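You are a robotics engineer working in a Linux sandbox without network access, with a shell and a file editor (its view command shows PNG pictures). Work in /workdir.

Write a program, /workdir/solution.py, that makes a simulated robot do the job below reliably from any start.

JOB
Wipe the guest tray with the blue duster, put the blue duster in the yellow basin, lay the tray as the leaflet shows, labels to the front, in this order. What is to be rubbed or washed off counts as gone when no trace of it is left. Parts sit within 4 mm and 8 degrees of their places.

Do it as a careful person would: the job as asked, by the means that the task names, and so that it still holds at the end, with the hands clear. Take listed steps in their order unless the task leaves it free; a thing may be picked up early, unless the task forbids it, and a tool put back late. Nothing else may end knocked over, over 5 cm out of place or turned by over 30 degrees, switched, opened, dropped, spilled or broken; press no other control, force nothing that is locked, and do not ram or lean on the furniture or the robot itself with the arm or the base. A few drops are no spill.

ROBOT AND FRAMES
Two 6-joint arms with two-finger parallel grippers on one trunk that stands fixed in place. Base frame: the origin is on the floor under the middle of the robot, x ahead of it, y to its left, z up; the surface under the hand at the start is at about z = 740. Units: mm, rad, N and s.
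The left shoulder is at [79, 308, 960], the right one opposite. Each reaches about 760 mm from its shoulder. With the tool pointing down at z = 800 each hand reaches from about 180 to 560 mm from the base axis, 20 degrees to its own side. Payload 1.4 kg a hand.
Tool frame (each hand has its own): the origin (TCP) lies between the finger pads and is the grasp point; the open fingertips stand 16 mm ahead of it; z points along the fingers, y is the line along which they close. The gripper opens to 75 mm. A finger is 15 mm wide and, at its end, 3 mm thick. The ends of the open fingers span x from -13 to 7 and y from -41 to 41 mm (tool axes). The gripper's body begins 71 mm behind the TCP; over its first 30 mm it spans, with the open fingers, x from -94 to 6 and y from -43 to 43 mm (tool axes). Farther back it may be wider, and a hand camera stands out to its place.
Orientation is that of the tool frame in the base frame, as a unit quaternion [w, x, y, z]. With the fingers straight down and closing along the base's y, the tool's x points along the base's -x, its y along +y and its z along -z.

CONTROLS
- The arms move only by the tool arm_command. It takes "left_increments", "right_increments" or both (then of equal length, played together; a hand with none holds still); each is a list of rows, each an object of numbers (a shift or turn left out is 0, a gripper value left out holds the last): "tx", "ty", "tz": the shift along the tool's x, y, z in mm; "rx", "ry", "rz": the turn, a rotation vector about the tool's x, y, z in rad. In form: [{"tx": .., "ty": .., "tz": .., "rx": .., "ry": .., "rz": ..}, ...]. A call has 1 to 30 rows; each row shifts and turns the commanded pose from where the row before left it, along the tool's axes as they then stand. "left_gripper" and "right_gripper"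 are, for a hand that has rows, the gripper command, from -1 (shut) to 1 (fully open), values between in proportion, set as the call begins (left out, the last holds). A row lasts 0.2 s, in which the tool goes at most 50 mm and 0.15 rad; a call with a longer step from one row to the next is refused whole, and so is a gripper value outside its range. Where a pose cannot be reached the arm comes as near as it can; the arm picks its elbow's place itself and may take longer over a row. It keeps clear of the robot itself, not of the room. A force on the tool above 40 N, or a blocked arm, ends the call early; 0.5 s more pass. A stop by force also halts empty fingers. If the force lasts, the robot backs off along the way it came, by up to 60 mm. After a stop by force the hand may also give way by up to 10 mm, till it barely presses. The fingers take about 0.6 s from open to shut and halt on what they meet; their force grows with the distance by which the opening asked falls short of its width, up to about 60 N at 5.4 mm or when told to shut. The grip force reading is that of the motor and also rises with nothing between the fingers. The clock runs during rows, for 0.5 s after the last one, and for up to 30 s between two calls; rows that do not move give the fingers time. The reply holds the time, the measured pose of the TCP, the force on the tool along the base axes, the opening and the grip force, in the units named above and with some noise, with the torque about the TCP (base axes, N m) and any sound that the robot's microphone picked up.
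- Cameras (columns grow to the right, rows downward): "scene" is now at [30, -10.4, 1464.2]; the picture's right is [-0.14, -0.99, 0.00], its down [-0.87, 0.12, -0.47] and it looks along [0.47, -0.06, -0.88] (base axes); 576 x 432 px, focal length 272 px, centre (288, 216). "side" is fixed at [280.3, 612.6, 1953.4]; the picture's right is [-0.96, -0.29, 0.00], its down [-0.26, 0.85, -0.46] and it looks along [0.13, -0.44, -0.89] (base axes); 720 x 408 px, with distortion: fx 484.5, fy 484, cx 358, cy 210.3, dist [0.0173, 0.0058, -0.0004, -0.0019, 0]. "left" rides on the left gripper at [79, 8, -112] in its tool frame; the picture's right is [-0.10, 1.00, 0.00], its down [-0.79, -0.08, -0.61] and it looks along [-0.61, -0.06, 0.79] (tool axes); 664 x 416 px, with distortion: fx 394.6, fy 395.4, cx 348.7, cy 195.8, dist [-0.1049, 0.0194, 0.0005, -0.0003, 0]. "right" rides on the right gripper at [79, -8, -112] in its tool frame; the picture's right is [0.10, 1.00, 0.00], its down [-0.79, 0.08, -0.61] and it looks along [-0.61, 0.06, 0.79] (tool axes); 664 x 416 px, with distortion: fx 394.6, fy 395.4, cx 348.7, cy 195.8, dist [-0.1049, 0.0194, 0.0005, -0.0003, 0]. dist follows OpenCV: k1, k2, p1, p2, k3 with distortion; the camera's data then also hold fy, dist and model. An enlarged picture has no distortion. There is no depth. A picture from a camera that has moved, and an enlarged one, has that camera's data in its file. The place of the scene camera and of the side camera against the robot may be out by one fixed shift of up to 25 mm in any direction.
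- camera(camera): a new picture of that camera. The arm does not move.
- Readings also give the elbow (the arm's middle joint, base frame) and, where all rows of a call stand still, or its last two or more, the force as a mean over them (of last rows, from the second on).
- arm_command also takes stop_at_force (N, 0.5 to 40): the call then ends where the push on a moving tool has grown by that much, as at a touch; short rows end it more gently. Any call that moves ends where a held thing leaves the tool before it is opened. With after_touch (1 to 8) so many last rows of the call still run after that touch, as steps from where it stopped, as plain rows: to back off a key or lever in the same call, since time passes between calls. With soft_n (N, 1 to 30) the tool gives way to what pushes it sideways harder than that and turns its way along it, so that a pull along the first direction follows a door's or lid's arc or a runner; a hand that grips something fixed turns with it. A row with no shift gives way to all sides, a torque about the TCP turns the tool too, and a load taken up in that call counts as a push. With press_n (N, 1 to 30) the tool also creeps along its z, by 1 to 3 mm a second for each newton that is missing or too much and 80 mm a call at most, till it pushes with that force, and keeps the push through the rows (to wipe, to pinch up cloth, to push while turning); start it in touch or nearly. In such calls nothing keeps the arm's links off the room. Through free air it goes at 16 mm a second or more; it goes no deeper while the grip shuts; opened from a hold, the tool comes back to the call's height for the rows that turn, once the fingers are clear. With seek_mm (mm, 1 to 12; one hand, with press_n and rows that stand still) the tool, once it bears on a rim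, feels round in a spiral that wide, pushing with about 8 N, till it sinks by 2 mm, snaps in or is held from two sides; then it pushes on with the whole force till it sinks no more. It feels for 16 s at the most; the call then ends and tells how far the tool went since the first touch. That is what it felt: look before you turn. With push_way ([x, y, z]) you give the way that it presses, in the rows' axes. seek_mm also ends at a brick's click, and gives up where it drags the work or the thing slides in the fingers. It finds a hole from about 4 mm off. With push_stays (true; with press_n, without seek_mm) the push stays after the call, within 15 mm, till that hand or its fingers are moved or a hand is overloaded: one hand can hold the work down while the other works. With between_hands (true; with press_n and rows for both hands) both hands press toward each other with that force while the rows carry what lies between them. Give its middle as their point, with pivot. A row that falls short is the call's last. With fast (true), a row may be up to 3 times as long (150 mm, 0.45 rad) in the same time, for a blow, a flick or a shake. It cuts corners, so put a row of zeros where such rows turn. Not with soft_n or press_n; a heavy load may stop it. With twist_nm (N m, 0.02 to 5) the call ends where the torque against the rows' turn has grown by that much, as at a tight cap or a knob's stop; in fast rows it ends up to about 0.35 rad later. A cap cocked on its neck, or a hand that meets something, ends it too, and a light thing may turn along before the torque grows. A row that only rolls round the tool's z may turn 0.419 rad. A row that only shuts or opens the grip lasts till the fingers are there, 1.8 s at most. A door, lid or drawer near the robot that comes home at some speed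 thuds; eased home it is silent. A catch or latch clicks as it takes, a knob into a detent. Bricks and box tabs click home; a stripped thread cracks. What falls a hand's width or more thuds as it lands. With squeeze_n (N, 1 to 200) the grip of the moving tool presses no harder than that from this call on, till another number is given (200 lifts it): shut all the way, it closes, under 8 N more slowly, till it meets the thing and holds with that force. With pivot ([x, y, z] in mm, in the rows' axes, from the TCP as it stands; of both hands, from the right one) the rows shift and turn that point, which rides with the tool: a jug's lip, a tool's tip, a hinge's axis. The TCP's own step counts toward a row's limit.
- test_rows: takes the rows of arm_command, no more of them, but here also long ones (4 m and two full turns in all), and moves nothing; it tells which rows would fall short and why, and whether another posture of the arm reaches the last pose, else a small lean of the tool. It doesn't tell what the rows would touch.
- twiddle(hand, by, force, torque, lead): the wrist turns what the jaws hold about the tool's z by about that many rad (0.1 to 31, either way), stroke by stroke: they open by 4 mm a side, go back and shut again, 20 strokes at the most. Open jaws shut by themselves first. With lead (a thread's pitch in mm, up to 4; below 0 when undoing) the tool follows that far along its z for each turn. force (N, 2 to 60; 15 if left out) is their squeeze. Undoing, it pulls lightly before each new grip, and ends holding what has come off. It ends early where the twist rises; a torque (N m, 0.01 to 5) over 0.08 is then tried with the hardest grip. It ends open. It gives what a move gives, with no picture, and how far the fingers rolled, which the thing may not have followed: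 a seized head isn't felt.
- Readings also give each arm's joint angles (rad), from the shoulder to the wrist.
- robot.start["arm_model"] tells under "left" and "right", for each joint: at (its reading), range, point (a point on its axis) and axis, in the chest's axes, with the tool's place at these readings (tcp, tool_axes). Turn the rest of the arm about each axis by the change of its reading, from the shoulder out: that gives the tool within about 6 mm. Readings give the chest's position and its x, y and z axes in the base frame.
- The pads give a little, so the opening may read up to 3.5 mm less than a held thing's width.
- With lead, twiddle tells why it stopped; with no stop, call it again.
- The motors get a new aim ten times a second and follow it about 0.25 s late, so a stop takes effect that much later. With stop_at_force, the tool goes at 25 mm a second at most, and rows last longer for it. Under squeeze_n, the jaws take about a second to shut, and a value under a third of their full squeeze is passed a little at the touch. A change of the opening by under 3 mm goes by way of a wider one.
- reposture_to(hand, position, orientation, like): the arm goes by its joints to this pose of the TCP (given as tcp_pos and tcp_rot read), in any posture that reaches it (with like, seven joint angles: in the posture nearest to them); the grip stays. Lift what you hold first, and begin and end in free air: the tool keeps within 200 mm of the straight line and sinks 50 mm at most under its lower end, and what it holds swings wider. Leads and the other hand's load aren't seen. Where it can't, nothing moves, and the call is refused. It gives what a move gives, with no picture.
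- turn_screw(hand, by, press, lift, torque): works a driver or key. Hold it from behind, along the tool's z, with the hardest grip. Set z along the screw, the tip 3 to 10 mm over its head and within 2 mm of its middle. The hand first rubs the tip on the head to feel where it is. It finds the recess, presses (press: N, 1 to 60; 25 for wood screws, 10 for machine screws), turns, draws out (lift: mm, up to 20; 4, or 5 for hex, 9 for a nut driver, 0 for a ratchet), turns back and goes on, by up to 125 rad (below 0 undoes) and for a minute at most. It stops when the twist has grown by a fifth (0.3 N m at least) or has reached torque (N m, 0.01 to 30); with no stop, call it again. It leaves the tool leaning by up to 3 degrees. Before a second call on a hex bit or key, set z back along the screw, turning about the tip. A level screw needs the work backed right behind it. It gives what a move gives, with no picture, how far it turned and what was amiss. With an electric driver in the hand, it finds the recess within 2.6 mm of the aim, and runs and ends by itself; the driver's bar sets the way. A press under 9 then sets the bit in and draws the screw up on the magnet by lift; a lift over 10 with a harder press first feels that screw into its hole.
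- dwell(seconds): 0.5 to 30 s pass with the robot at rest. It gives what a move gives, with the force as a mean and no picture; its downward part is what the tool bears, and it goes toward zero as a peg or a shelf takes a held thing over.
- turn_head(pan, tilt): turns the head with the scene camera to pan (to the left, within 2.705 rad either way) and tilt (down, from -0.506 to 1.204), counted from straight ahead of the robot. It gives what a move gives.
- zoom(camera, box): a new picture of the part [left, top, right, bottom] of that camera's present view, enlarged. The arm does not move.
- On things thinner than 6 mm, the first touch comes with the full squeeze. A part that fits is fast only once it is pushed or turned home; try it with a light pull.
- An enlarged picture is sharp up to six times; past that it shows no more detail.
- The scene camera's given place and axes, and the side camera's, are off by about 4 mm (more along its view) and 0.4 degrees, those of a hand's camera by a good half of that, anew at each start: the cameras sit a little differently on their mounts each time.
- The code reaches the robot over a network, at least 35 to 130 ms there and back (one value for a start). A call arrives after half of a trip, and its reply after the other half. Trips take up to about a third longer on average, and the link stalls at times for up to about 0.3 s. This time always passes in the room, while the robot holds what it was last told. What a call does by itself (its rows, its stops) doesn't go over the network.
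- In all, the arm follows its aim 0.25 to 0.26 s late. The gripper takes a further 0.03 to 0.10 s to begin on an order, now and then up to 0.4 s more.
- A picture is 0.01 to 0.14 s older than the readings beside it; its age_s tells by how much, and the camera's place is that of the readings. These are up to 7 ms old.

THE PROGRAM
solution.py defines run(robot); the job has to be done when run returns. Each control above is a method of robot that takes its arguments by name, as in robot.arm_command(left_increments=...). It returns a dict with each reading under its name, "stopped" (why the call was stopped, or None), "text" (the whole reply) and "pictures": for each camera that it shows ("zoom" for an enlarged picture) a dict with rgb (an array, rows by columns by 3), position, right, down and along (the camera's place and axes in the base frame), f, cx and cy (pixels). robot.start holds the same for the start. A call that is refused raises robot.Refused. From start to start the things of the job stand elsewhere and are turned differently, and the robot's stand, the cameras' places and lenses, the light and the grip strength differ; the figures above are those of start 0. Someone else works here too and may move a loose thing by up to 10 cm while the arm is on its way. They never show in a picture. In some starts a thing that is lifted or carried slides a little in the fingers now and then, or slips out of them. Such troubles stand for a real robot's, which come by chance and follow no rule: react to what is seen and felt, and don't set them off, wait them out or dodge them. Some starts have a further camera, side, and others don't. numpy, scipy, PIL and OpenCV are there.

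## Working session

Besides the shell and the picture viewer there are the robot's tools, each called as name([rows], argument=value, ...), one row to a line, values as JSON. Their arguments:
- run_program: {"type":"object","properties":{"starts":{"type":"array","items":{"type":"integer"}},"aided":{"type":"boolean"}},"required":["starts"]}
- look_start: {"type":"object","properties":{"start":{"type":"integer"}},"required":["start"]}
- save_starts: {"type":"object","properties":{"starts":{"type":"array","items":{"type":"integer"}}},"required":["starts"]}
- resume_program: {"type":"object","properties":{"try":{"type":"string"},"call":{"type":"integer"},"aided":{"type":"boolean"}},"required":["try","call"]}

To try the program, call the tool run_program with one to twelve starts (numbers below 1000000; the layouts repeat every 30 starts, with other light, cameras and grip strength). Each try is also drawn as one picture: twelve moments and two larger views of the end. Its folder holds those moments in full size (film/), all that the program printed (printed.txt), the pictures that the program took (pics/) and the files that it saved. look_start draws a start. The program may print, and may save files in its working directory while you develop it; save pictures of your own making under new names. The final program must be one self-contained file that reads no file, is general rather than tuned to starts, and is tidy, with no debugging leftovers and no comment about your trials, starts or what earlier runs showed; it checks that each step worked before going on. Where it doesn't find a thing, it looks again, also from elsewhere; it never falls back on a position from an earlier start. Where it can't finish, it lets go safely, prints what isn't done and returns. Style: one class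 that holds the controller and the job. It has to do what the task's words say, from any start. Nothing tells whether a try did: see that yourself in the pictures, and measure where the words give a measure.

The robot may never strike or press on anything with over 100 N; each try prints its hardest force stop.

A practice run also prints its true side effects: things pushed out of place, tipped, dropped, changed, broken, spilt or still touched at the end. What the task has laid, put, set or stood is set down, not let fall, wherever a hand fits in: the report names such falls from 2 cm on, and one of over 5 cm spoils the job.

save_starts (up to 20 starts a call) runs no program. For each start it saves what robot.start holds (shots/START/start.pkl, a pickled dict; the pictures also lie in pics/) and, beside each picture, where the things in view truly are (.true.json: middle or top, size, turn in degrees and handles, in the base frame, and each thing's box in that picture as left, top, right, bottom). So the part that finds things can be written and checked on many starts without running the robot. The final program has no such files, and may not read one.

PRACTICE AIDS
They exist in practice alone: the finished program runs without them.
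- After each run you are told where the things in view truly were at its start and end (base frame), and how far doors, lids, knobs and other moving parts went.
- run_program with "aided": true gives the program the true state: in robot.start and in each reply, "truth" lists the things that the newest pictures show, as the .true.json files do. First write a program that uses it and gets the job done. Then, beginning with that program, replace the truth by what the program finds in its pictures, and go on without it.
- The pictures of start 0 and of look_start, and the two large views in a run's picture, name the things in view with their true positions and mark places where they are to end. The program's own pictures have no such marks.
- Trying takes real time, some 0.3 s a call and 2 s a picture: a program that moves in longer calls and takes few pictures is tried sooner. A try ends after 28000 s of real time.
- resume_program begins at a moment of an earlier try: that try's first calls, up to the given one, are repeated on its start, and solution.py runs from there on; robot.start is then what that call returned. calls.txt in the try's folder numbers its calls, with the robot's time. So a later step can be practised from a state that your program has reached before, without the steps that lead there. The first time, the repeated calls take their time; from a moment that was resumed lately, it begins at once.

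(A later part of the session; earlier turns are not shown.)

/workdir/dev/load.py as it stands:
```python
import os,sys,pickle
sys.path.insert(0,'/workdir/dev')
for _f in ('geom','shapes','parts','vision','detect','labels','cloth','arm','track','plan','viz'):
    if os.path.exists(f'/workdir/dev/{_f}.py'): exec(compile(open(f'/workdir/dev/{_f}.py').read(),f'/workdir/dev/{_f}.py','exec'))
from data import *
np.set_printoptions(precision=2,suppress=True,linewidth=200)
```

```bash
cd /workdir && cat dev/plan.py
```

```text
# ---------------------------------------------------------------- planning

PAD = np.array([-3.0, 0.0, 8.0])
LENS_AXIS = np.array([-0.61, 0.0, 0.79])
PARKED = np.array([2.35, 0.3, 1.6, 1.24, 0.0, 0.0])
TUCKED = np.array([1.9, -0.1, 1.8, 1.44, 0.0, 0.0])
CLEAR_HEIGHT = TABLE + 125
REGRASP_COST = 3.0


def clearance(points, radii, obstacles):
    """The least gap between each set of spheres and the obstacles, up to 40 mm."""
    gaps = np.full(points.shape[:-1], 40.0)
    radii = np.broadcast_to(radii, gaps.shape)
    for thing in obstacles:
        offset = points - middle_of(thing)
        near = np.einsum("...i,...i", offset, offset) < (thing.shape.radius + radii + 40) ** 2
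        for body in thing.shape.solids if near.any() else ():
            gaps[near] = np.minimum(gaps[near], distance(points[near], body, thing.T) - radii[near])
    return gaps.min(-1)


def grasps(thing):
    """Ways to take a thing: poses of the tool, widths between the pads, and costs."""
    tools, widths, costs = [], [], []
    for place in thing.shape.pinches:
        ways = rz(np.pi * (np.arange(24) / 12 if place.axis is None else np.array([0.5, 1.5]) - place.axis / 2))
        R = ways[:, None] @ ry(np.radians(np.arange(0, 360, 5)))
        poses = thing.T @ pose(R, (ways @ place.point)[:, None] - R @ PAD).reshape(-1, 4, 4)
        tools.append(poses[(poses[:, 2, 2] < -0.42) & (np.abs(poses[:, 2, 1]) < 0.12)])
        widths += [place.width] * len(tools[-1])
        costs += [place.cost] * len(tools[-1])
    return np.vstack(tools), np.array(widths), np.array(costs)


def strained(arm, tools, widths, costs, shortfall):
    """Grasps near these that are askew or fall short, and their poses once the thing has yielded."""
    rng = np.random.default_rng(0)
    nearer = shifted(tools, 0.16 * ([60, 300 * arm.side, 0] - tools[:, :3, 3]) * [1, 1, 0])
    promise = (tools[:, 2, 2] < -0.5) * (joint_room(readings_for(arm, nearer)) > 0) + 1e-3
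    chosen = rng.choice(len(tools), 40000, p=promise / promise.sum())
    pitch, yaw, skew, short, high = rng.uniform(-1, 1, (5, len(chosen)))
    tools, ahead = tools[chosen], unit(tools[chosen, :3, 2] * [1, 1, 0])
    yaw, skew, short, high = 0.45 * yaw ** 3, 0.5 * skew ** 5, shortfall * short ** 2, 8 * high ** 2
    places = apply(tools, PAD) - short[:, None] * ahead + high[:, None] * UP
    square = tools[:, :3, :3] @ ry(0.045 * pitch)
    askew = rz(yaw) @ Rotation.from_rotvec(np.cross(tools[:, :3, 1], UP) * skew[:, None]).as_matrix() @ square
    costs = costs[chosen] + 1 + 6 * np.abs(yaw) + 10 * np.abs(skew) + short / 2.5 + high / 6
    return pose(askew, places - askew @ PAD), pose(square, places - square @ PAD), widths[chosen], costs


def reach_costs(arm, tools, rise):
    """How awkward these poses are for the arm, which also has to get that far above them."""
    room = np.minimum(*(joint_room(readings_for(arm, shifted(tools, z * UP))) for z in (0, rise)))
    tilt = np.arccos(np.clip(-tools[:, 2, 2], -1, 1))
    costs = 1.5 * tilt ** 2 + 1.5 * np.clip(1 - room / 0.25, 0, 1) ** 2
    return np.where((room > 0.02) & (tilt < 1.15), costs, np.inf)


def room_costs(arm, tools, widths, margins, obstacles, thing, ample=14.0):
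    """How tight it is for the open hand around a thing at these poses, and the openings that suit."""
    q, costs, openings = readings_for(arm, tools), [], []
    for margin, cost in margins:
        opening = np.minimum(widths + margin, FULL_OPENING)
        points, radii = arm_spheres(arm.side, q, tools, opening)
        gap = clearance(points, radii, obstacles)
        over_table = points[..., 2] - radii - TABLE
        blocked = (gap < 1) | (over_table.min(1) < 1.5) | (clearance(points, radii, thing) < 1)
        body = np.minimum(gap, over_table[:, radii > 8].min(1))
        costs.append(np.where(blocked, np.inf, cost + 2.5 * np.clip(1 - body / ample, 0, 1) ** 2))
        openings.append(opening)
    best = np.argmin(costs, 0), np.arange(len(tools))
    return np.array(costs)[best], np.array(openings)[best]


def rise_over(T, shape, obstacles):
    """How far a thing at T has to rise to be free of whatever it stands in."""
    probe_points = apply(T, shape.skin[:, :3])
    tops = [apply(other.T, other.shape.skin[:, :3])[:, 2].max() for other in obstacles
            if other.shape.floor and clearance(probe_points, 0.0, [other]) < 8]
    return max([lowest(shape, T)] + tops) - lowest(shape, T)


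def pick_options(arm, thing, obstacles, shortfall=None):
    """The best grasps that this arm can take a thing with; given a shortfall, strained ones."""
    tools, widths, costs = grasps(thing)
    square = tools
    if shortfall is not None:
        tools, square, widths, costs = strained(arm, tools, widths, costs, shortfall)
    tips = apply(tools, hand_points(widths + 8)[:, HAND_SPHERES[:, 2] > 0])[..., 2].min(1) - 1.5
    rise = np.maximum(lowest(thing.shape, thing.T) + np.where(widths < 10, 7.0, 3.5) - tips, 0)
    tools, square = shifted(tools, rise[:, None] * UP), shifted(square, rise[:, None] * UP)
    costs = np.where(rise < 10, costs + rise / 6, np.inf)
    costs += reach_costs(arm, tools, rise_over(thing.T, thing.shape, obstacles) + 35)
    order = np.argsort(costs)[:np.isfinite(costs).sum()]
    openings, itself = np.zeros(len(costs)), [] if thing.shape is DUSTER else [thing]
    for batch in np.array_split(order, len(order) // 500 + 1)[:6]:
        tight, openings[batch] = room_costs(arm, tools[batch], widths[batch], ((24, 0), (14, 0.5), (8, 2)),
                                            obstacles, itself)
        costs[batch] += tight
        chosen = np.flatnonzero(np.isfinite(costs) & (openings > 0))
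        if len(chosen) > 150:
            break
    return Record(tools=tools[chosen], grips=inv(square[chosen]) @ thing.T, widths=widths[chosen],
                  openings=openings[chosen], costs=costs[chosen])


def move_with(arm, picks, k, **more):
    return Record(arm=arm, tool=picks.tools[k], grip=picks.grips[k], width=picks.widths[k],
                  opening=picks.openings[k], **more)


def best_place(arm, shape, picks, targets, obstacles, final):
    """The cheapest of these grasps and target poses, or nothing. A final place needs a good view."""
    pick, target = (k.ravel() for k in np.indices((len(picks.costs), len(targets))))
    tools = targets[target] @ inv(picks.grips)[pick]
    grazing = np.clip(0.55 + tools[:, 2, :3] @ LENS_AXIS, 0, 1)
    costs = picks.costs[pick] + (8 / shape.play if final else 1) * grazing
    costs += (targets[target, 2, 3] - targets[:, 2, 3].min()) / 4
    costs = costs + reach_costs(arm, tools, rise_over(targets[0], shape, obstacles) + 35)
    order = np.argsort(costs)[:np.isfinite(costs).sum()]
    best = None
    for batch in np.array_split(order, len(order) // 80 + 1)[:12]:
        if not len(batch) or best and best.cost < costs[batch[0]] + 0.3:
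            break
        tight, openings = room_costs(arm, tools[batch], picks.widths[pick[batch]],
                                     ((20, 0), (12, 0.2), (6, 0.6)), obstacles, [])
        k = np.argmin(costs[batch] + tight)
        if costs[batch[k]] + tight[k] < (best.cost if best else np.inf):
            best = move_with(arm, picks, pick[batch[k]], cost=costs[batch[k]] + tight[k], release=openings[k],
                             target=targets[target[batch[k]]], kind="lay" if final else "set aside")
    return best


def cheapest(moves):
    return min((move for move in moves if move), key=lambda move: move.cost, default=None)


def radius_from(arm, places):
    return np.linalg.norm(places[..., :2] - [60, 300 * arm.side], axis=-1)


def free_spots(giver, taker, shape, obstacles, region):
    """Roomy places on the table or the tray where one arm can leave a thing for another, or itself."""
    places = level_grid(SEARCH_AREA, 15, TABLE).reshape(-1, 3)
    places = places[(places[:, :2] @ region[:, :2].T + region[:, 2] < -10).all(1)]
    around = np.r_[[[0, 0, 12]], 25 * rz(np.arange(8) * np.pi / 4)[:, :, 0] + 30 * UP,
                   70 * rz(np.arange(8) * np.pi / 4)[:, :, 0] + 60 * UP]
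    costs = sum(np.clip(1 - clearance(places[:, None] + point, 0.0, obstacles) / 30, 0, 1) for point in around) / 2
    for arm, far in ((giver, 450), (taker, 400)):
        costs += (np.maximum(radius_from(arm, places) - far, 0) + np.maximum(260 - radius_from(arm, places), 0)) / 80
    spots = []
    while len(spots) < 8 and np.isfinite(costs.min()):
        place = places[costs.argmin()]
        costs[np.linalg.norm(places - place, axis=1) < 20 + shape.radius / 3] = np.inf
        spots.append(np.r_[place[:2], support_level(place, obstacles)])
    return spots


def stages_at(spot, shape, rest, obstacles):
    """The poses in which a thing can lie at a spot in this way, well apart from all else."""
    poses = flat(*spot, np.arange(24) * np.pi / 12) @ rest
    points = apply(poses, shape.skin[:, :3])
    points[..., 2] = np.maximum(points[..., 2], TABLE + 16)
    return poses[clearance(points, 0.0, obstacles) > 10]


def plan_lay(options, shape, targets, obstacles):
    return cheapest(best_place(arm, shape, picks, targets, obstacles, True) for arm, picks in options)


def plan_aside(arms, giver, picks, thing, targets, obstacles, region, rival=np.inf):
    """A move that sets a thing down where it can be taken anew and laid, if that beats the rival."""
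    taker = min(arms, key=lambda arm: radius_from(arm, targets[0, :3, 3]))
    rests = thing.shape.rests if thing.T[2, 2] < -0.5 else thing.shape.rests[:1]
    best, budget = None, 14
    for spot in free_spots(giver, taker, thing.shape, obstacles, region):
        for stages in (stages_at(spot, thing.shape, rest, obstacles) for rest in rests):
            for _ in range(4):
                move = len(stages) and budget and best_place(giver, thing.shape, picks, stages, obstacles, False)
                if not move or move.cost + REGRASP_COST + 1 > rival:
                    break
                staged = Record(shape=thing.shape, T=move.target)
                onward = plan_lay([(arm, pick_options(arm, staged, obstacles)) for arm in arms],
                                  thing.shape, targets, obstacles)
                move.cost += REGRASP_COST + (onward.cost if onward else 50)
                if move.cost < rival:
                    best, rival = move, move.cost
                stages, budget = stages[np.linalg.norm(stages - move.target, axis=(1, 2)) > 0.6], budget - 1
    return best


def plan_move(arms, thing, targets, obstacles, region):
    """The next move of a standing thing towards one of the targets, or nothing."""
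    for shortfall in (None, 0.0):
        options = [(arm, pick_options(arm, thing, obstacles, shortfall)) for arm in arms]
        giver, picks = min(options, key=lambda option: option[1].costs.min(initial=np.inf))
        if len(picks.costs):
            direct = plan_lay(options, thing.shape, targets, obstacles) if shortfall is None else None
            rival = direct.cost if direct else np.inf
            if rival < picks.costs.min() + REGRASP_COST + 1:
                return direct
            return plan_aside(arms, giver, picks, thing, targets, obstacles, region, rival) or direct
    return plan_draw(arms, thing, obstacles)


def plan_draw(arms, thing, obstacles):
    """A move that slides a thing along the table, to where it is better in reach."""
    arm = min(arms, key=lambda arm: radius_from(arm, thing.T[:3, 3]))
    picks = pick_options(arm, thing, obstacles, shortfall=20.0)
    inward = unit(([60, 300 * arm.side, 0] - thing.T[:3, 3]) * [1, 1, 0])
    shares = np.linspace(0.15, 1, 7)[:, None]
    for k in np.argsort(picks.costs)[:60:4]:
        for length, angle in ((length, angle) for length in (90, 60, 35) for angle in (0, -0.4, 0.4, -0.8, 0.8)):
            way = length * rz(angle) @ inward
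            tools = shifted(picks.tools[k], shares * way + 3 * UP)
            q = readings_for(arm, tools)
            if (joint_room(q).min() > 0.02
                    and clearance(*arm_spheres(arm.side, q, tools, picks.openings[k]), obstacles).min() > 3
                    and clearance(apply(shifted(thing.T, shares * way + 3 * UP), thing.shape.skin[:, :3]),
                                  0.0, obstacles).min() > 6):
                return move_with(arm, picks, k, cost=picks.costs[k], release=picks.openings[k],
                                 target=shifted(thing.T, way), kind="draw")
    return None


def viewpoint(arm, tool, point, opening, obstacles):
    """Readings near a tool pose at which the hand is above all things and its camera sees a point."""
    lean = np.cross(tool[:3, 2], -UP)
    swing = np.arctan2(point[1] - 300 * arm.side, point[0] - 60)
    R = np.array([rot(share * lean + turn * UP) @ tool[:3, :3]
                  for share in (0, 0.3, 0.6, 1.0) for turn in (0, -0.4, 0.4, -0.9, 0.9)]
                 + [rz(swing + turn) @ ry(np.pi - tilt) for tilt in (-0.3, 0, 0.3, 0.6) for turn in (-0.8, 0, 0.8)])
    seen = arm.mount[:3, 3] + np.outer([190, 230, 270, 310, 350, 400, 460], [-0.39, 0.0, 0.92])
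    tools = pose(R[:, None], point - np.einsum("rij,dj->rdi", R, seen)).reshape(-1, 4, 4)
    q = readings_for(arm, tools)
    tools, q = tools[joint_room(q) > 0.04], q[joint_room(q) > 0.04]
    if not len(q):
        return None
    points, radii = arm_spheres(arm.side, q, tools, opening)
    costs = (np.linalg.norm(q - readings_for(arm, tool), axis=1) + np.linalg.norm(tools[:, :3, 3] - point, axis=1) / 100
             + np.maximum(CLEAR_HEIGHT - (points[..., 2] - radii).min(1), 0) / 8
             + np.maximum(20 - clearance(points, radii, obstacles), 0))
    return q[np.nanargmin(costs)]


def plan_rub(arm, places, obstacles):
    """The cheapest turn of the tool in which the shut hand can pass over all these places."""
    swing = np.arctan2(places[:, 1].mean() - 300 * arm.side, places[:, 0].mean() - 60)
    best = Record(cost=np.inf)
    for tilt in np.arange(-0.3, 0.95, 0.15):
        for spin in np.arange(-1.6, 1.7, 0.4):
            tools = pose(rz(swing) @ ry(np.pi - tilt) @ rz(spin), places)
            cost = reach_costs(arm, tools, 30.0).max() + 0.1 * abs(spin)
            if cost < best.cost:
                cost += room_costs(arm, tools, np.full(len(tools), 10.0), ((0, 0),), obstacles, [], 28.0)[0].max()
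                best = min(best, Record(cost=cost, R=tools[0, :3, :3]), key=lambda option: option.cost)
    return best


def moving_spheres(arm, q):
    """The spheres of an arm at these readings, with what it holds."""
    tool = true_tool(arm, q)
    points, radii = arm_spheres(arm.side, q, tool, arm.gap)
    if arm.held is None:
        return points, radii
    skin = apply(arm.grip, arm.held.shape.skin[::2, :3])
    return np.concatenate([points, apply(tool, skin)], -2), np.r_[radii, np.ones(len(skin))]


def underside(arm, q):
    points, radii = moving_spheres(arm, q)
    return (points[..., 2] - radii).min(-1)


def reachable_part(arm, tools):
    """The readings for a run of poses, as far as the arm can follow it."""
    path = readings_for(arm, tools)
    room = np.nan_to_num(np.minimum(path - JOINT_LOW - [0, 0, 0.1, 0, 0, 0], JOINT_HIGH - path).min(-1), nan=-1)
    return path[np.cumsum(room < 0) == 0]


def raised(arm, path, level=CLEAR_HEIGHT):
    """The path with the arm lifted at the shoulder wherever the hand or its load is below the level."""
    path = path.copy()
    for _ in range(3):
        lever = radius_from(arm, true_tool(arm, path)[:, :3, 3])
        path[:, 1] -= np.maximum(level - underside(arm, path), 0) / np.maximum(lever, 200)
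    return path


def ascent(arm, q, level=CLEAR_HEIGHT):
    """A path from these readings as straight up as can be, until hand and load are above the level."""
    tool = true_tool(arm, q)
    height = max(level - underside(arm, q), 0)
    path = np.vstack([q, reachable_part(arm, tool_line(tool, shifted(tool, height * UP), 10.0, 0.1))])
    return np.vstack([path, raised(arm, path[-1:], level)])


def route(arm, start, goal, obstacles):
    """A path of readings that goes up, over all low things and round the tall ones, and down."""
    up, down = ascent(arm, start), ascent(arm, goal)[::-1]
    start, goal = up[-1], down[0]
    ends = clearance(*moving_spheres(arm, np.array([start, goal])), obstacles).min()
    first, last = (np.r_[q[0], TUCKED[1:5], q[5]] for q in (start, goal))
    paths, gaps = [], []
    for stops in ([], [(start + last) / 2], [(first + goal) / 2], [first], [last], [first, last]):
        stops = [start] + stops + [goal]
        paths.append(raised(arm, np.vstack([joint_line(a, b, int(np.abs(b - a).max() / 0.05) + 1)
                                            for a, b in zip(stops, stops[1:])])))
        gaps.append(clearance(*moving_spheres(arm, paths[-1]), obstacles).min())
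        if gaps[-1] > min(25, ends - 2):
            break
    return up, paths[np.argmax(gaps)], down


def paced(side, path, speed):
    """The path, after its first point, in steps of one row each that start and end gently."""
    tools = tool_pose(side, path)
    turns = Rotation.from_matrix(tools[1:, :3, :3] @ np.swapaxes(tools[:-1, :3, :3], 1, 2)).magnitude()
    lengths = np.max([np.linalg.norm(np.diff(tools[:, :3, 3], axis=0), axis=1), 330 * turns,
                      330 * np.abs(np.diff(path, axis=0)).max(1)], axis=0)
    gone = np.r_[0, np.cumsum(lengths + 1e-6)]
    count = int(gone[-1] / (0.2 * speed) + 1.8)
    steps = np.minimum(np.minimum(np.arange(count), np.arange(count)[::-1]) + 1, 2)
    marks = gone[-1] * np.cumsum(steps) / steps.sum()
    return np.array([np.interp(marks, gone, column) for column in path.T]).T


def aims_for(arm, path):
    """What to command so that the soft joints follow a path: each that moves is led by its friction."""
    anchor, way, aims = arm.q, np.zeros(6), []
    for q in path:
        moves = np.abs(q - anchor) > 0.0015
        way, anchor = np.where(moves, np.sign(q - anchor), way), np.where(moves, q, anchor)
        aims.append(anchor + arm.sag + way * (FRICTION + BACKLASH) + np.abs(way) * arm.play)
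    return np.clip(aims, JOINT_LOW - 0.03, JOINT_HIGH + 0.03), way
```

```bash
cd /workdir && cat dev/arm.py dev/track.py dev/parts.py
```

```text
# ---------------------------------------------------------------- the arms
# Joints, from the shoulder out: swing, lift, elbow, wrist pitch, wrist roll, spin.

SIDES = {"left": 1.0, "right": -1.0}
JOINT_AXES = (2, 1, 1, 1, 0, 2)
LINKS = np.array([[20, 0, 0], [0, 0, 264], [-60, 0, 245], [0, 0, 74], [0, 0, 0], [44, 0, 166.3]])
JOINT_LOW = np.array([-2.55, -1.53, 0.26, -1.536, -1.53, -2.059])
JOINT_HIGH = np.array([2.55, 2.05, 3.05, 1.536, 1.53, 2.059])
FRICTION = np.array([4.5, 15.5, 6.5, 7.5, 9.3, 6.3]) / 1000
SAG = np.array([0.0, -1.3, -2.6, 0.0, 0.0, 0.0]) / 1000
SCATTER = np.array([1.8, 3.5, 4.5, 3.5, 2.2, 2.6]) / 1000
BACKLASH = np.array([3.0, 0.0, 0.0, 0.0, 2.0, 1.0]) / 1000
FULL_OPENING = 75.0


def chain(side, q):
    """Points on the joints' axes, the axes and the tool's pose, for one or many sets of angles."""
    R, p = np.eye(3), np.array([60, 300 * side, 960]) + np.zeros(q.shape[:-1] + (3,))
    points, axes = [], []
    for k, (axis, link) in enumerate(zip(JOINT_AXES, LINKS)):
        R = R @ about(axis, q[..., k])
        points.append(p)
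        axes.append(R[..., axis])
        p = p + R @ link
    return np.stack(points, -2), np.stack(axes, -2), pose(R, p)


def tool_pose(side, q):
    return chain(side, q)[2]


def joint_rates(side, q, point):
    """How a point that rides on the tool shifts and turns with each joint."""
    points, axes, _ = chain(side, q)
    return np.c_[np.cross(axes, point - points), axes].T


def solve_joints(side, T):
    """Joint angles for one or many tool poses; not a number where the arm is too short."""
    wrist = T[..., :3, 3] - T[..., :3, :3] @ LINKS[5] - [60, 300 * side, 960]
    swing = np.arctan2(wrist[..., 1], wrist[..., 0])
    M = rz(-swing) @ T[..., :3, :3]
    pitch = np.arctan2(M[..., 0, 2], M[..., 2, 2]) % (2 * np.pi)
    out = np.hypot(wrist[..., 0], wrist[..., 1]) - LINKS[0, 0] - LINKS[3, 2] * np.sin(pitch)
    up = wrist[..., 2] - LINKS[3, 2] * np.cos(pitch)
    upper, fore = np.linalg.norm(LINKS[1:3], axis=1)
    cosine = (out ** 2 + up ** 2 - upper ** 2 - fore ** 2) / (2 * upper * fore)
    bend = np.arccos(np.where(np.abs(cosine) < 1, cosine, np.nan))
    lift = np.arctan2(out, up) - np.arctan2(fore * np.sin(bend), upper + fore * cosine)
    elbow = bend + np.arctan2(-LINKS[2, 0], LINKS[2, 2])
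    return np.stack([swing, lift, elbow, pitch - lift - elbow, -np.arcsin(M[..., 1, 2].clip(-1, 1)),
                     np.arctan2(M[..., 1, 0], M[..., 1, 1])], -1)


def joint_room(q):
    """How far the angles stay from the nearest limit, the stretched elbow counting as nearer."""
    room = np.minimum(q - JOINT_LOW - [0, 0, 0.13, 0, 0, 0], JOINT_HIGH - q).min(-1)
    return np.nan_to_num(room, nan=-1.0)


def read_joints(reply, name):
    """The joint angles of a reply, refined by the tool's place, which is given more finely."""
    side, raw = SIDES[name], reply[name + "_joint angles"]
    q = np.array([-side * raw[0], raw[1], raw[3], raw[4], side * (np.pi / 2 - raw[5]), -side * raw[6]])
    place = tool_pose(side, q)[:3, 3]
    rates = joint_rates(side, q, place)[:3]
    return q + rates.T @ np.linalg.solve(rates @ rates.T + 300 ** 2 * np.eye(3),
                                         reply[name + "_tcp_pos"] - place)


def row_between(A, B):
    step = inv(A) @ B
    return np.r_[step[:3, 3], rotvec(step[:3, :3])]


def joint_line(start, end, count):
    return start + (end - start) * np.linspace(0, 1, count + 1)[1:, None]


def tool_line(A, B, step, turn):
    """Poses that lead straight from A to B, at most a step and a turn apart."""
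    move = between(A, B)
    count = int(max(np.linalg.norm(move[:3]) / step, np.linalg.norm(move[3:]) / turn)) + 1
    return np.array([twist(move * k / count, A[:3, 3]) @ A for k in range(1, count + 1)])


def least_joints(rates, miss):
    """The joint steps that best make up for a miss, given that each joint that moves adds scatter."""
    best, lowest_cost = np.zeros(6), np.inf
    for code in range(1, 64):
        used = (code >> np.arange(6)) % 2 == 1
        step = np.zeros(6)
        step[used] = np.linalg.lstsq(rates[:, used], miss, rcond=None)[0]
        cost = ((rates @ step - miss) ** 2).sum() + ((rates * SCATTER)[:, used] ** 2).sum()
        if cost < lowest_cost and np.abs(step[used]).min() > 0.0016:
            best, lowest_cost = step, cost
    return best


def finger_section(z):
    """Back edge and thickness of a finger at this height along the tool."""
    levels = (-70, -50, -40, -30, -15, 0, 16)
    return (np.interp(z, levels, (-97, -86, -62, -50, -35, -22, -6)),
            np.interp(z, levels, (28, 28, 25, 18, 10, 6, 3)))


def hand_spheres():
    """Spheres that fill the hand: x, y, z, radius, and which way each moves as the fingers open."""
    rows = []
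    for z in (14.5, 9, 3, -4, -12, -21, -31, -42, -56):
        back, thickness = finger_section(z)
        radius = thickness / 2
        count = int((7 - back - thickness) / max(thickness, 6)) + 2
        for x in np.linspace(back + radius, 7 - radius, count):
            rows += [[x, side * radius, z, radius, side] for side in (-1, 1)]
    rows += [[x, y, -84, 15, 0] for x in np.linspace(-84, -6, 5) for y in (-30, -10, 10, 30)]
    rows += [[-44, 0, z, radius, 0] for z, radius in ((-115, 36), (-145, 38), (-172, 45))]
    rows += [[x, 0, -113, 9, 0] for x in (10, 27, 44, 61)]
    rows += [[79.5 + x, y, -113.5 + z, 8.5, 0] for y in (-13, 0, 13) for x, z in ((1, 6), (6, -1), (-1, -6), (-6, 1))]
    return np.array(rows)


HAND_SPHERES = hand_spheres()


def hand_points(opening):
    """Middles of the hand's spheres in the tool frame, for one or many openings."""
    sideways = np.asarray(opening, float)[..., None] / 2 * HAND_SPHERES[:, 4]
    return HAND_SPHERES[:, :3] + sideways[..., None] * [0, 1, 0]


def arm_spheres(side, q, tool, opening):
    """Middles and radii of spheres that fill the hand, the wrist and the forearm."""
    points = chain(side, q)[0]
    shares = np.array([[0.0], [0.25], [0.5], [0.75]])
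    fore = points[..., 3:4, :] + shares * (points[..., 2:3, :] - points[..., 3:4, :])
    return (np.concatenate([apply(tool, hand_points(opening)), points[..., 4:5, :], fore], -2),
            np.r_[HAND_SPHERES[:, 3], [45] * 5])


def hand_shape(opening):
    """The hand as something that hides things from a camera."""
    def section(z, side):
        back, thickness = finger_section(z)
        return [[x, side * (opening / 2 + y), z] for x in (7, back) for y in (0, thickness)]

    fingers = [convex(section(low, side) + section(high, side))
               for side in (-1, 1) for low, high in ((16, -15), (-15, -40), (-40, -70))]
    return Record(halo=3.0, screens=fingers + [box((-97, 8), (-45, 45), (-100, -68)),
                                               box((-84, -4), (-40, 40), (-215, -100))])


def arm_shape(side, q):
    """The links of an arm and its camera as something that hides things from the head."""
    points, _, T = chain(side, q)
    cube = box((-1, 1), (-1, 1), (-1, 1)).points
    links = [(points[1], points[2], 42), (points[2], points[3], 45), (points[3], points[4], 42),
             (apply(T, [0, 0, -113]), apply(T, [80, 0, -113]), 22)]
    return Record(halo=12.0, screens=[convex(np.r_[a + r * cube, b + r * cube]) for a, b, r in links])


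# ---------------------------------------------------------------- where a hand truly is
# An arm's errors are learnt from its camera by a Kalman filter. They are: lasting offsets of the
# joints, offsets that fade as the arm moves on, the camera's seat, and the robot's stand.

LASTING, FADING, SEAT, STAND_ERROR = (slice(k, k + 6) for k in (0, 6, 12, 18))
FADING_SPREAD = np.array([2.0, 3.0, 3.0, 3.0, 3.0, 3.0]) / 1000
FIRST_DOUBT = spread(0.012, *[0.028] * 5, *FADING_SPREAD, *[2.2] * 3, *[0.005] * 3,
                     6, 6, 2, 0.004, 0.004, 0.008)
TABLE_MIDDLE = np.array([400.0, 0.0, TABLE])


def make_arm(name, start):
    side, q = SIDES[name], read_joints(start, name)
    read = tool_pose(side, q)
    return Record(name=name, side=side, q=q, command=read, in_step=False, sag=SAG.copy(),
                  play=np.zeros(6), errors=np.zeros(24), doubt=FIRST_DOUBT.copy(),
                  mount=inv(read) @ given_pose(start["pictures"][name]),
                  opening=FULL_OPENING, gap=FULL_OPENING, held=None, grip=None, parked=False, calibrated=False)


def note_joints(arm, q):
    keep = np.ones(24)
    keep[FADING] = np.exp(-np.linalg.norm(q - arm.q) / 1.5)
    arm.errors = arm.errors * keep
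    arm.doubt = arm.doubt * np.outer(keep, keep) + FIRST_DOUBT * (1 - keep ** 2)
    arm.play = np.clip(arm.play - (q - arm.q), -BACKLASH, BACKLASH)
    arm.q = q


def joint_offsets(arm):
    return arm.errors[LASTING] + arm.errors[FADING] + arm.play


def true_tool(arm, q=None):
    """Where the tool truly is at these readings, or at the present ones."""
    q = arm.q if q is None else q
    return twist(arm.errors[STAND_ERROR], TABLE_MIDDLE) @ tool_pose(arm.side, q + joint_offsets(arm))


def readings_for(arm, T):
    """The joint readings at which the tool truly has this pose, or each of these."""
    return solve_joints(arm.side, inv(twist(arm.errors[STAND_ERROR], TABLE_MIDDLE)) @ T) - joint_offsets(arm)


def camera_seat(arm):
    return twist(arm.errors[SEAT], arm.mount[:3, 3]) @ arm.mount


def carry_over(lever):
    """Turns a shift and turn about one point into those about a point that lies a lever away."""
    return np.block([[np.eye(3), np.cross(np.eye(3), lever).T], [np.zeros((3, 3)), np.eye(3)]])


def camera_rates(arm, pivot):
    """How the camera shifts and turns, about the pivot, with each of the arm's errors."""
    tool = true_tool(arm)
    joints = joint_rates(arm.side, arm.q + joint_offsets(arm), pivot)
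    seat = carry_over(pivot - apply(tool, arm.mount[:3, 3])) @ np.kron(np.eye(2), tool[:3, :3])
    return np.hstack([joints, joints, seat, carry_over(pivot - TABLE_MIDDLE)])


def learn(arm, rates, prior, step, information):
    """Takes in a measurement that has moved its prior by a step and adds this information."""
    gain = arm.doubt @ rates.T @ np.linalg.inv(prior)
    arm.errors = arm.errors + gain @ step
    arm.doubt = arm.doubt - gain @ (prior - np.linalg.inv(np.linalg.inv(prior) + information)) @ gain.T


def locate_camera(arm, view, landmarks, screens):
    """Fits the hand's picture to the things around, learns from it, and tells how well they agree."""
    view.T = true_tool(arm) @ camera_seat(arm)
    pivot = view.T[:3, 3] + 220 * view.T[:3, 2]
    rates = camera_rates(arm, pivot)
    prior = rates @ arm.doubt @ rates.T + spread(0.4, 0.4, 0.4, 0.002, 0.002, 0.002)
    result = fit(view, landmarks, screens, pivot, 2 * prior)
    if result.support > 0.42 and result.count > 60:
        learn(arm, rates, prior, -result.step, result.information)
        view.T = true_tool(arm) @ camera_seat(arm)
    return result


# ---------------------------------------------------------------- the things of the job

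ROUND, HALF_TURN, ONE_WAY = 24, 2, 1
ON_FACE, ON_SIDE, ON_HEAD = rx(np.pi / 2), ry(np.pi / 2), rx(np.pi)


def make_shape(edges, solids, screens=(), wall=(), pinches=(), turns=HALF_TURN, tumbles=(),
               floor=0.0, squeeze=20.0, play=2.5, crisp=0.8, tinted=lambda points: True):
    """Turns is how often the outline repeats in a full turn, tumbles how it lies when tipped over.

    Floor is the height at which it carries what is put into it, play how far it may be off as it
    enters its own place, crisp the share of its edges that a picture can be expected to show, and
    tinted tells where it has its main colour.
    """
    skin = np.vstack([surface(body) for body in solids])
    rests = [pose(R, [0, 0, 0]) for R in (np.eye(3), *tumbles)]
    middle = (skin[:, :3].min(0) + skin[:, :3].max(0)) / 2
    for rest in rests:
        rest[:3, 3] = -np.r_[apply(rest, middle)[:2], apply(rest, skin[:, :3])[:, 2].min()]
    return Record(edges=np.vstack(edges), wall=lathe(wall), screens=list(screens), halo=1.0,
                  solids=solids, skin=skin, tinted=np.ones(len(skin), bool) & tinted(skin[:, :3]),
                  middle=middle, radius=np.linalg.norm(skin[:, :3] - middle, axis=1).max(),
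                  height=skin[:, 2].max(), rests=rests, pinches=sum(pinches, []), turns=turns,
                  floor=floor, squeeze=squeeze, play=play, crisp=crisp)


def pinch(z, width, axis=None, cost=0.0, along=(0,), across=(0,)):
    """Places for the pads, which close along the thing's x (0), its y (1), or any diameter."""
    return [Record(point=np.array([x, y, z], float), width=width, axis=axis, cost=cost + abs(x) / 40)
            for x in along for y in across]


def tub(length, width, corner, height, wall, top, bottom, floor, **options):
    inner = max(corner - wall / 2, 0)
    edges = [brim(length, width, corner, height, 1, top), brim(length, width, corner, 0, -1, bottom),
             brim(length - 2 * wall, width - 2 * wall, inner, height, 1, top, inward=True)]
    solids = [solid(length, width, corner, 0, height, wall), solid(length, width, corner, 0, floor)]
    return make_shape(edges, solids, floor=floor, **options)


def holder(width, height, holes):
    pinches = [pinch(height / 2, width, 1, along=(0, -30, 30, -55, 55))]
    return make_shape(block(192, width, height) + holes, [solid(192, width, 0, 0, height)],
                      [slab(192, width, height)], pinches=pinches, tumbles=[ON_FACE, ON_HEAD],
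                      floor=5.0, squeeze=35.0, crisp=0.7)


def carton(height):
    pinches = [pinch(z, width, axis, cost + extra) for width, axis, cost in ((22, 1, 0), (45, 0, 0.4))
               for z, extra in ((height - 20, 0), (height - 10, 0.3), (height - 35, 0.6))]
    return make_shape(block(45, 22, height), [solid(45, 22, 0, 0, height)], [slab(45, 22, height)],
                      pinches=pinches, tumbles=[ON_FACE, ON_SIDE, ON_HEAD], squeeze=15.0, play=1.0)


def leaflet():
    lean = pose(rx(-np.pi / 6), (0, 0, 2))
    rim = brim(424, 294, 0, 0, rounding=0.0, step=8.0)
    board = lean @ pose(rx(np.pi / 2), (0, 0, 147))
    edges = np.c_[apply(board, rim[:, :3]), (rim[:, 3:12].reshape(-1, 3, 3) @ board[:3, :3].T).reshape(-1, 9),
                  rim[:, 12]]
    solids = [solid(424, 294, 0, -6, 0, frame=board), solid(424, 150, 0, 0, 6, frame=flat(0, 75, 0))]
    screen = convex(apply(board, box((-212, 212), (-147, 147), (-4, 0)).points))
    shape = make_shape([edges], solids, [screen], turns=ONE_WAY)
    shape.rests = [np.eye(4)]
    return shape


TRAY = tub(354, 258, 3, 20, 8.1, 2.4, 3.9, 4.0, crisp=0.7)
BASIN = tub(190.4, 170.4, 20.8, 27.9, 3, 1, 9.8, 4.0, crisp=0.7,
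            tinted=lambda points: np.abs(points[:, :2]).max(1) > 70)
DISH = tub(86, 58, 10.5, 18, 3.9, 1.1, 4.2, 4.0, crisp=0.55, tumbles=[ON_FACE, ON_HEAD],
           pinches=[pinch(10, 58, 1, along=(0, -15, 15, -26, 26)), pinch(15, 4, 0, 2.0, (0, -10, 10), (-41, 41)),
                    pinch(15, 4, 1, 2.0, (0, -22, 22), (-27, 27))])
LEAFLET = leaflet()
STAND = holder(52, 24, [ring(37, 24, inward=True, x=x) for x in (-69, -23, 23, 69)])
RACK = holder(40, 30, [brim(47, 24, 0, 30, inward=True, x=x) for x in (-60, 0, 60)])
TALL_CARTON, SHORT_CARTON = carton(100), carton(75)
BOTTLE = make_shape(
    [ring(23.6, 95, rounding=0.9, step=3), ring(23.6, 81.5, facing=-1, step=3), ring(35, 70.4),
     ring(35, 0, facing=-1, rounding=3.7)],
    [solid(35, 35, 17.5, 0, 74), solid(23.6, 23.6, 11.8, 74, 95)],
    [turned([(1, 17), (70.4, 17), (80.5, 11)]), turned([(81.5, 11.5), (94.5, 11.5)])],
    wall=[(3, 17.5), (70.4, 17.5)], turns=ROUND, tumbles=[ON_FACE], play=1.4,
    pinches=[pinch(57, 35), pinch(89.5, 23.6, cost=0.6), pinch(45, 35, cost=0.6)],
    tinted=lambda points: (np.abs(points[:, 2] - 43) > 16) & (np.hypot(points[:, 0], points[:, 1]) > 13))
SOAP = make_shape(
    block(58, 38, 22, 4.5) + [brim(56, 15, 0, 22, inward=True)], [solid(58, 38, 4.5, 0, 22)],
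    [convex(np.r_[slab(52, 32, 22).points, slab(58, 38, 16).points + [0, 0, 3]])],
    pinches=[pinch(z, width, axis, (z - 14) / 10, along) for z in (14, 17.5)
             for width, axis, along in ((58, 0, (0, -8, 8)), (38, 1, (0, -16, 16)))],
    tumbles=[ON_FACE, ON_SIDE, ON_HEAD], crisp=0.7,
    tinted=lambda points: (np.abs(points[:, 1]) > 8) | (points[:, 2] < 20))
COASTER = make_shape(
    [ring(60, 16, rounding=1.9), ring(60, 0, facing=-1, rounding=3.2),
     ring(51.9, 16, inward=True, rounding=0.8)], [solid(60, 60, 30, 0, 16, 5), solid(60, 60, 30, 0, 4)],
    wall=[(3, 30), (14, 30)], pinches=[pinch(8.5, 60), pinch(15, 6, None, 2.0, across=(-27, 27))],
    turns=ROUND, tumbles=[ON_HEAD, ON_FACE], floor=4.0, crisp=0.7)
GLASS = make_shape(
    [ring(53.6, 85), ring(49.6, 85, inward=True), ring(45.3, 0, facing=-1)],
    [solid(50, 50, 25, 0, 45), solid(53.6, 53.6, 26.8, 45, 85)], wall=[(0, 22.65), (85, 26.8)],
    pinches=[pinch(70, 53), pinch(50, 51, cost=0.8)], turns=ROUND, tumbles=[ON_FACE, ON_HEAD],
    floor=70.2, play=2.0, crisp=0.55)
COVER = make_shape(
    [ring(58.7, 15.8, rounding=1.0), ring(58.7, 0, facing=-1)], [solid(58.7, 58.7, 29.35, 0, 15.8)],
    [turned([(0, 29), (15.5, 29)])], wall=[(0, 29.35), (15, 29.35)], pinches=[pinch(8.5, 58.7)],
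    turns=ROUND, tumbles=[ON_HEAD, ON_FACE], squeeze=9.0, play=1.2)
DUSTER = make_shape([np.zeros((0, 13))], [solid(100, 100, 10, 0, 18)], [slab(104, 104, 18)],
                    pinches=[pinch(11, 31, 0), pinch(11, 31, 1)], turns=4, squeeze=200.0)
PLATE = Record(T=np.eye(4), shape=Record(
    solids=[solid(260, 850, 0, 600, 892, frame=flat(32, 0, 0))], middle=np.array([32.0, 0, 830]),
    radius=460.0, floor=0.0, screens=[box((-98, 162), (-425, 425), (830, 892))], halo=8.0))

# Logarithms of red and of blue over green and of green itself, against the table; the last's spread.
COLOURS = {
    "table": (0.0, 0.0, -0.05, 0.22), "tray": (-0.01, 0.02, 0.58, 0.15), "white": (0.05, -0.055, 0.42, 0.3),
    "teak": (0.39, -0.5, -0.6, 0.55), "yellow": (0.21, -0.95, 0.0, 0.35), "green": (-0.46, -0.09, -0.1, 0.45),
    "pink": (0.28, -0.03, 0.0, 0.35), "sky": (-0.28, 0.28, -0.3, 0.4), "blue": (-0.21, 1.04, -0.9, 0.45),
    "slate": (-0.065, -0.02, -0.3, 0.3), "glass": (-0.11, -0.03, 0.1, 0.25)}

FIXTURES = [("tray", TRAY, "tray"), ("leaflet", LEAFLET, "white"), ("basin", BASIN, "yellow"),
            ("duster", DUSTER, "blue")]

# The leaflet, step by step: name, shape, colour, what it goes into, and where in that (right, back).
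LAYOUT = [
    ("carton rack", RACK, "teak", "tray", (-58, 85)),
    ("bottle stand", STAND, "teak", "tray", (-58, 2)),
    ("soap dish", DISH, "slate", "tray", (-58, -75)),
    ("back coaster", COASTER, "teak", "tray", (118.5, 50)),
    ("front coaster", COASTER, "teak", "tray", (118.5, -45)),
    ("vanity kit", SHORT_CARTON, "white", "carton rack", (0, 0)),
    ("shower cap", SHORT_CARTON, "sky", "carton rack", (60, 0)),
    ("dental kit", TALL_CARTON, "green", "carton rack", (-60, 0)),
    ("conditioner", BOTTLE, "white", "bottle stand", (-23, 0)),
    ("shower gel", BOTTLE, "green", "bottle stand", (23, 0)),
    ("shampoo", BOTTLE, "yellow", "bottle stand", (-69, 0)),
    ("body lotion", BOTTLE, "pink", "bottle stand", (69, 0)),
    ("soap", SOAP, "white", "soap dish", (0, 0)),
    ("back glass", GLASS, "glass", "back coaster", (0, 0)),
    ("front glass", GLASS, "glass", "front coaster", (0, 0)),
    ("back cover", COVER, "white", "back glass", (0, 0)),
    ("front cover", COVER, "white", "front glass", (0, 0))]


def make_things():
    """All things by name, as yet without a pose."""
    things = {}
    for name, shape, colour, *place in FIXTURES + LAYOUT:
        things[name] = Record(name=name, shape=shape, colour=colour, T=None, label=np.zeros(180), tries=0,
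                              holder=things[place[0]] if place else None, spot=place[1] if place else None)
    return things


def middle_of(thing):
    return apply(thing.T, thing.shape.middle)


def lowest(shape, T):
    return apply(T, shape.skin[:, :3])[..., 2].min(-1)


def upright(T):
    return T[2, 2] > 0.95


def seat_in(thing, T):
    """Where the leaflet wants a thing whose holder stands at T, the latter turned to the front."""
    return T @ flat(*thing.spot, thing.holder.shape.floor)


def due_pose(thing):
    """The place that the leaflet gives to a thing, by the tray."""
    return seat_in(thing, due_pose(thing.holder)) if thing.holder else thing.T


def home_pose(thing):
    """The same by its holder, as that stands."""
    holder = thing.holder
    front = heading(due_pose(holder))
    turn = 0.0 if holder.shape.turns == ROUND else wrap(heading(holder.T) - front, np.pi)
    return seat_in(thing, flat(*holder.T[:3, 3], front + turn))
```

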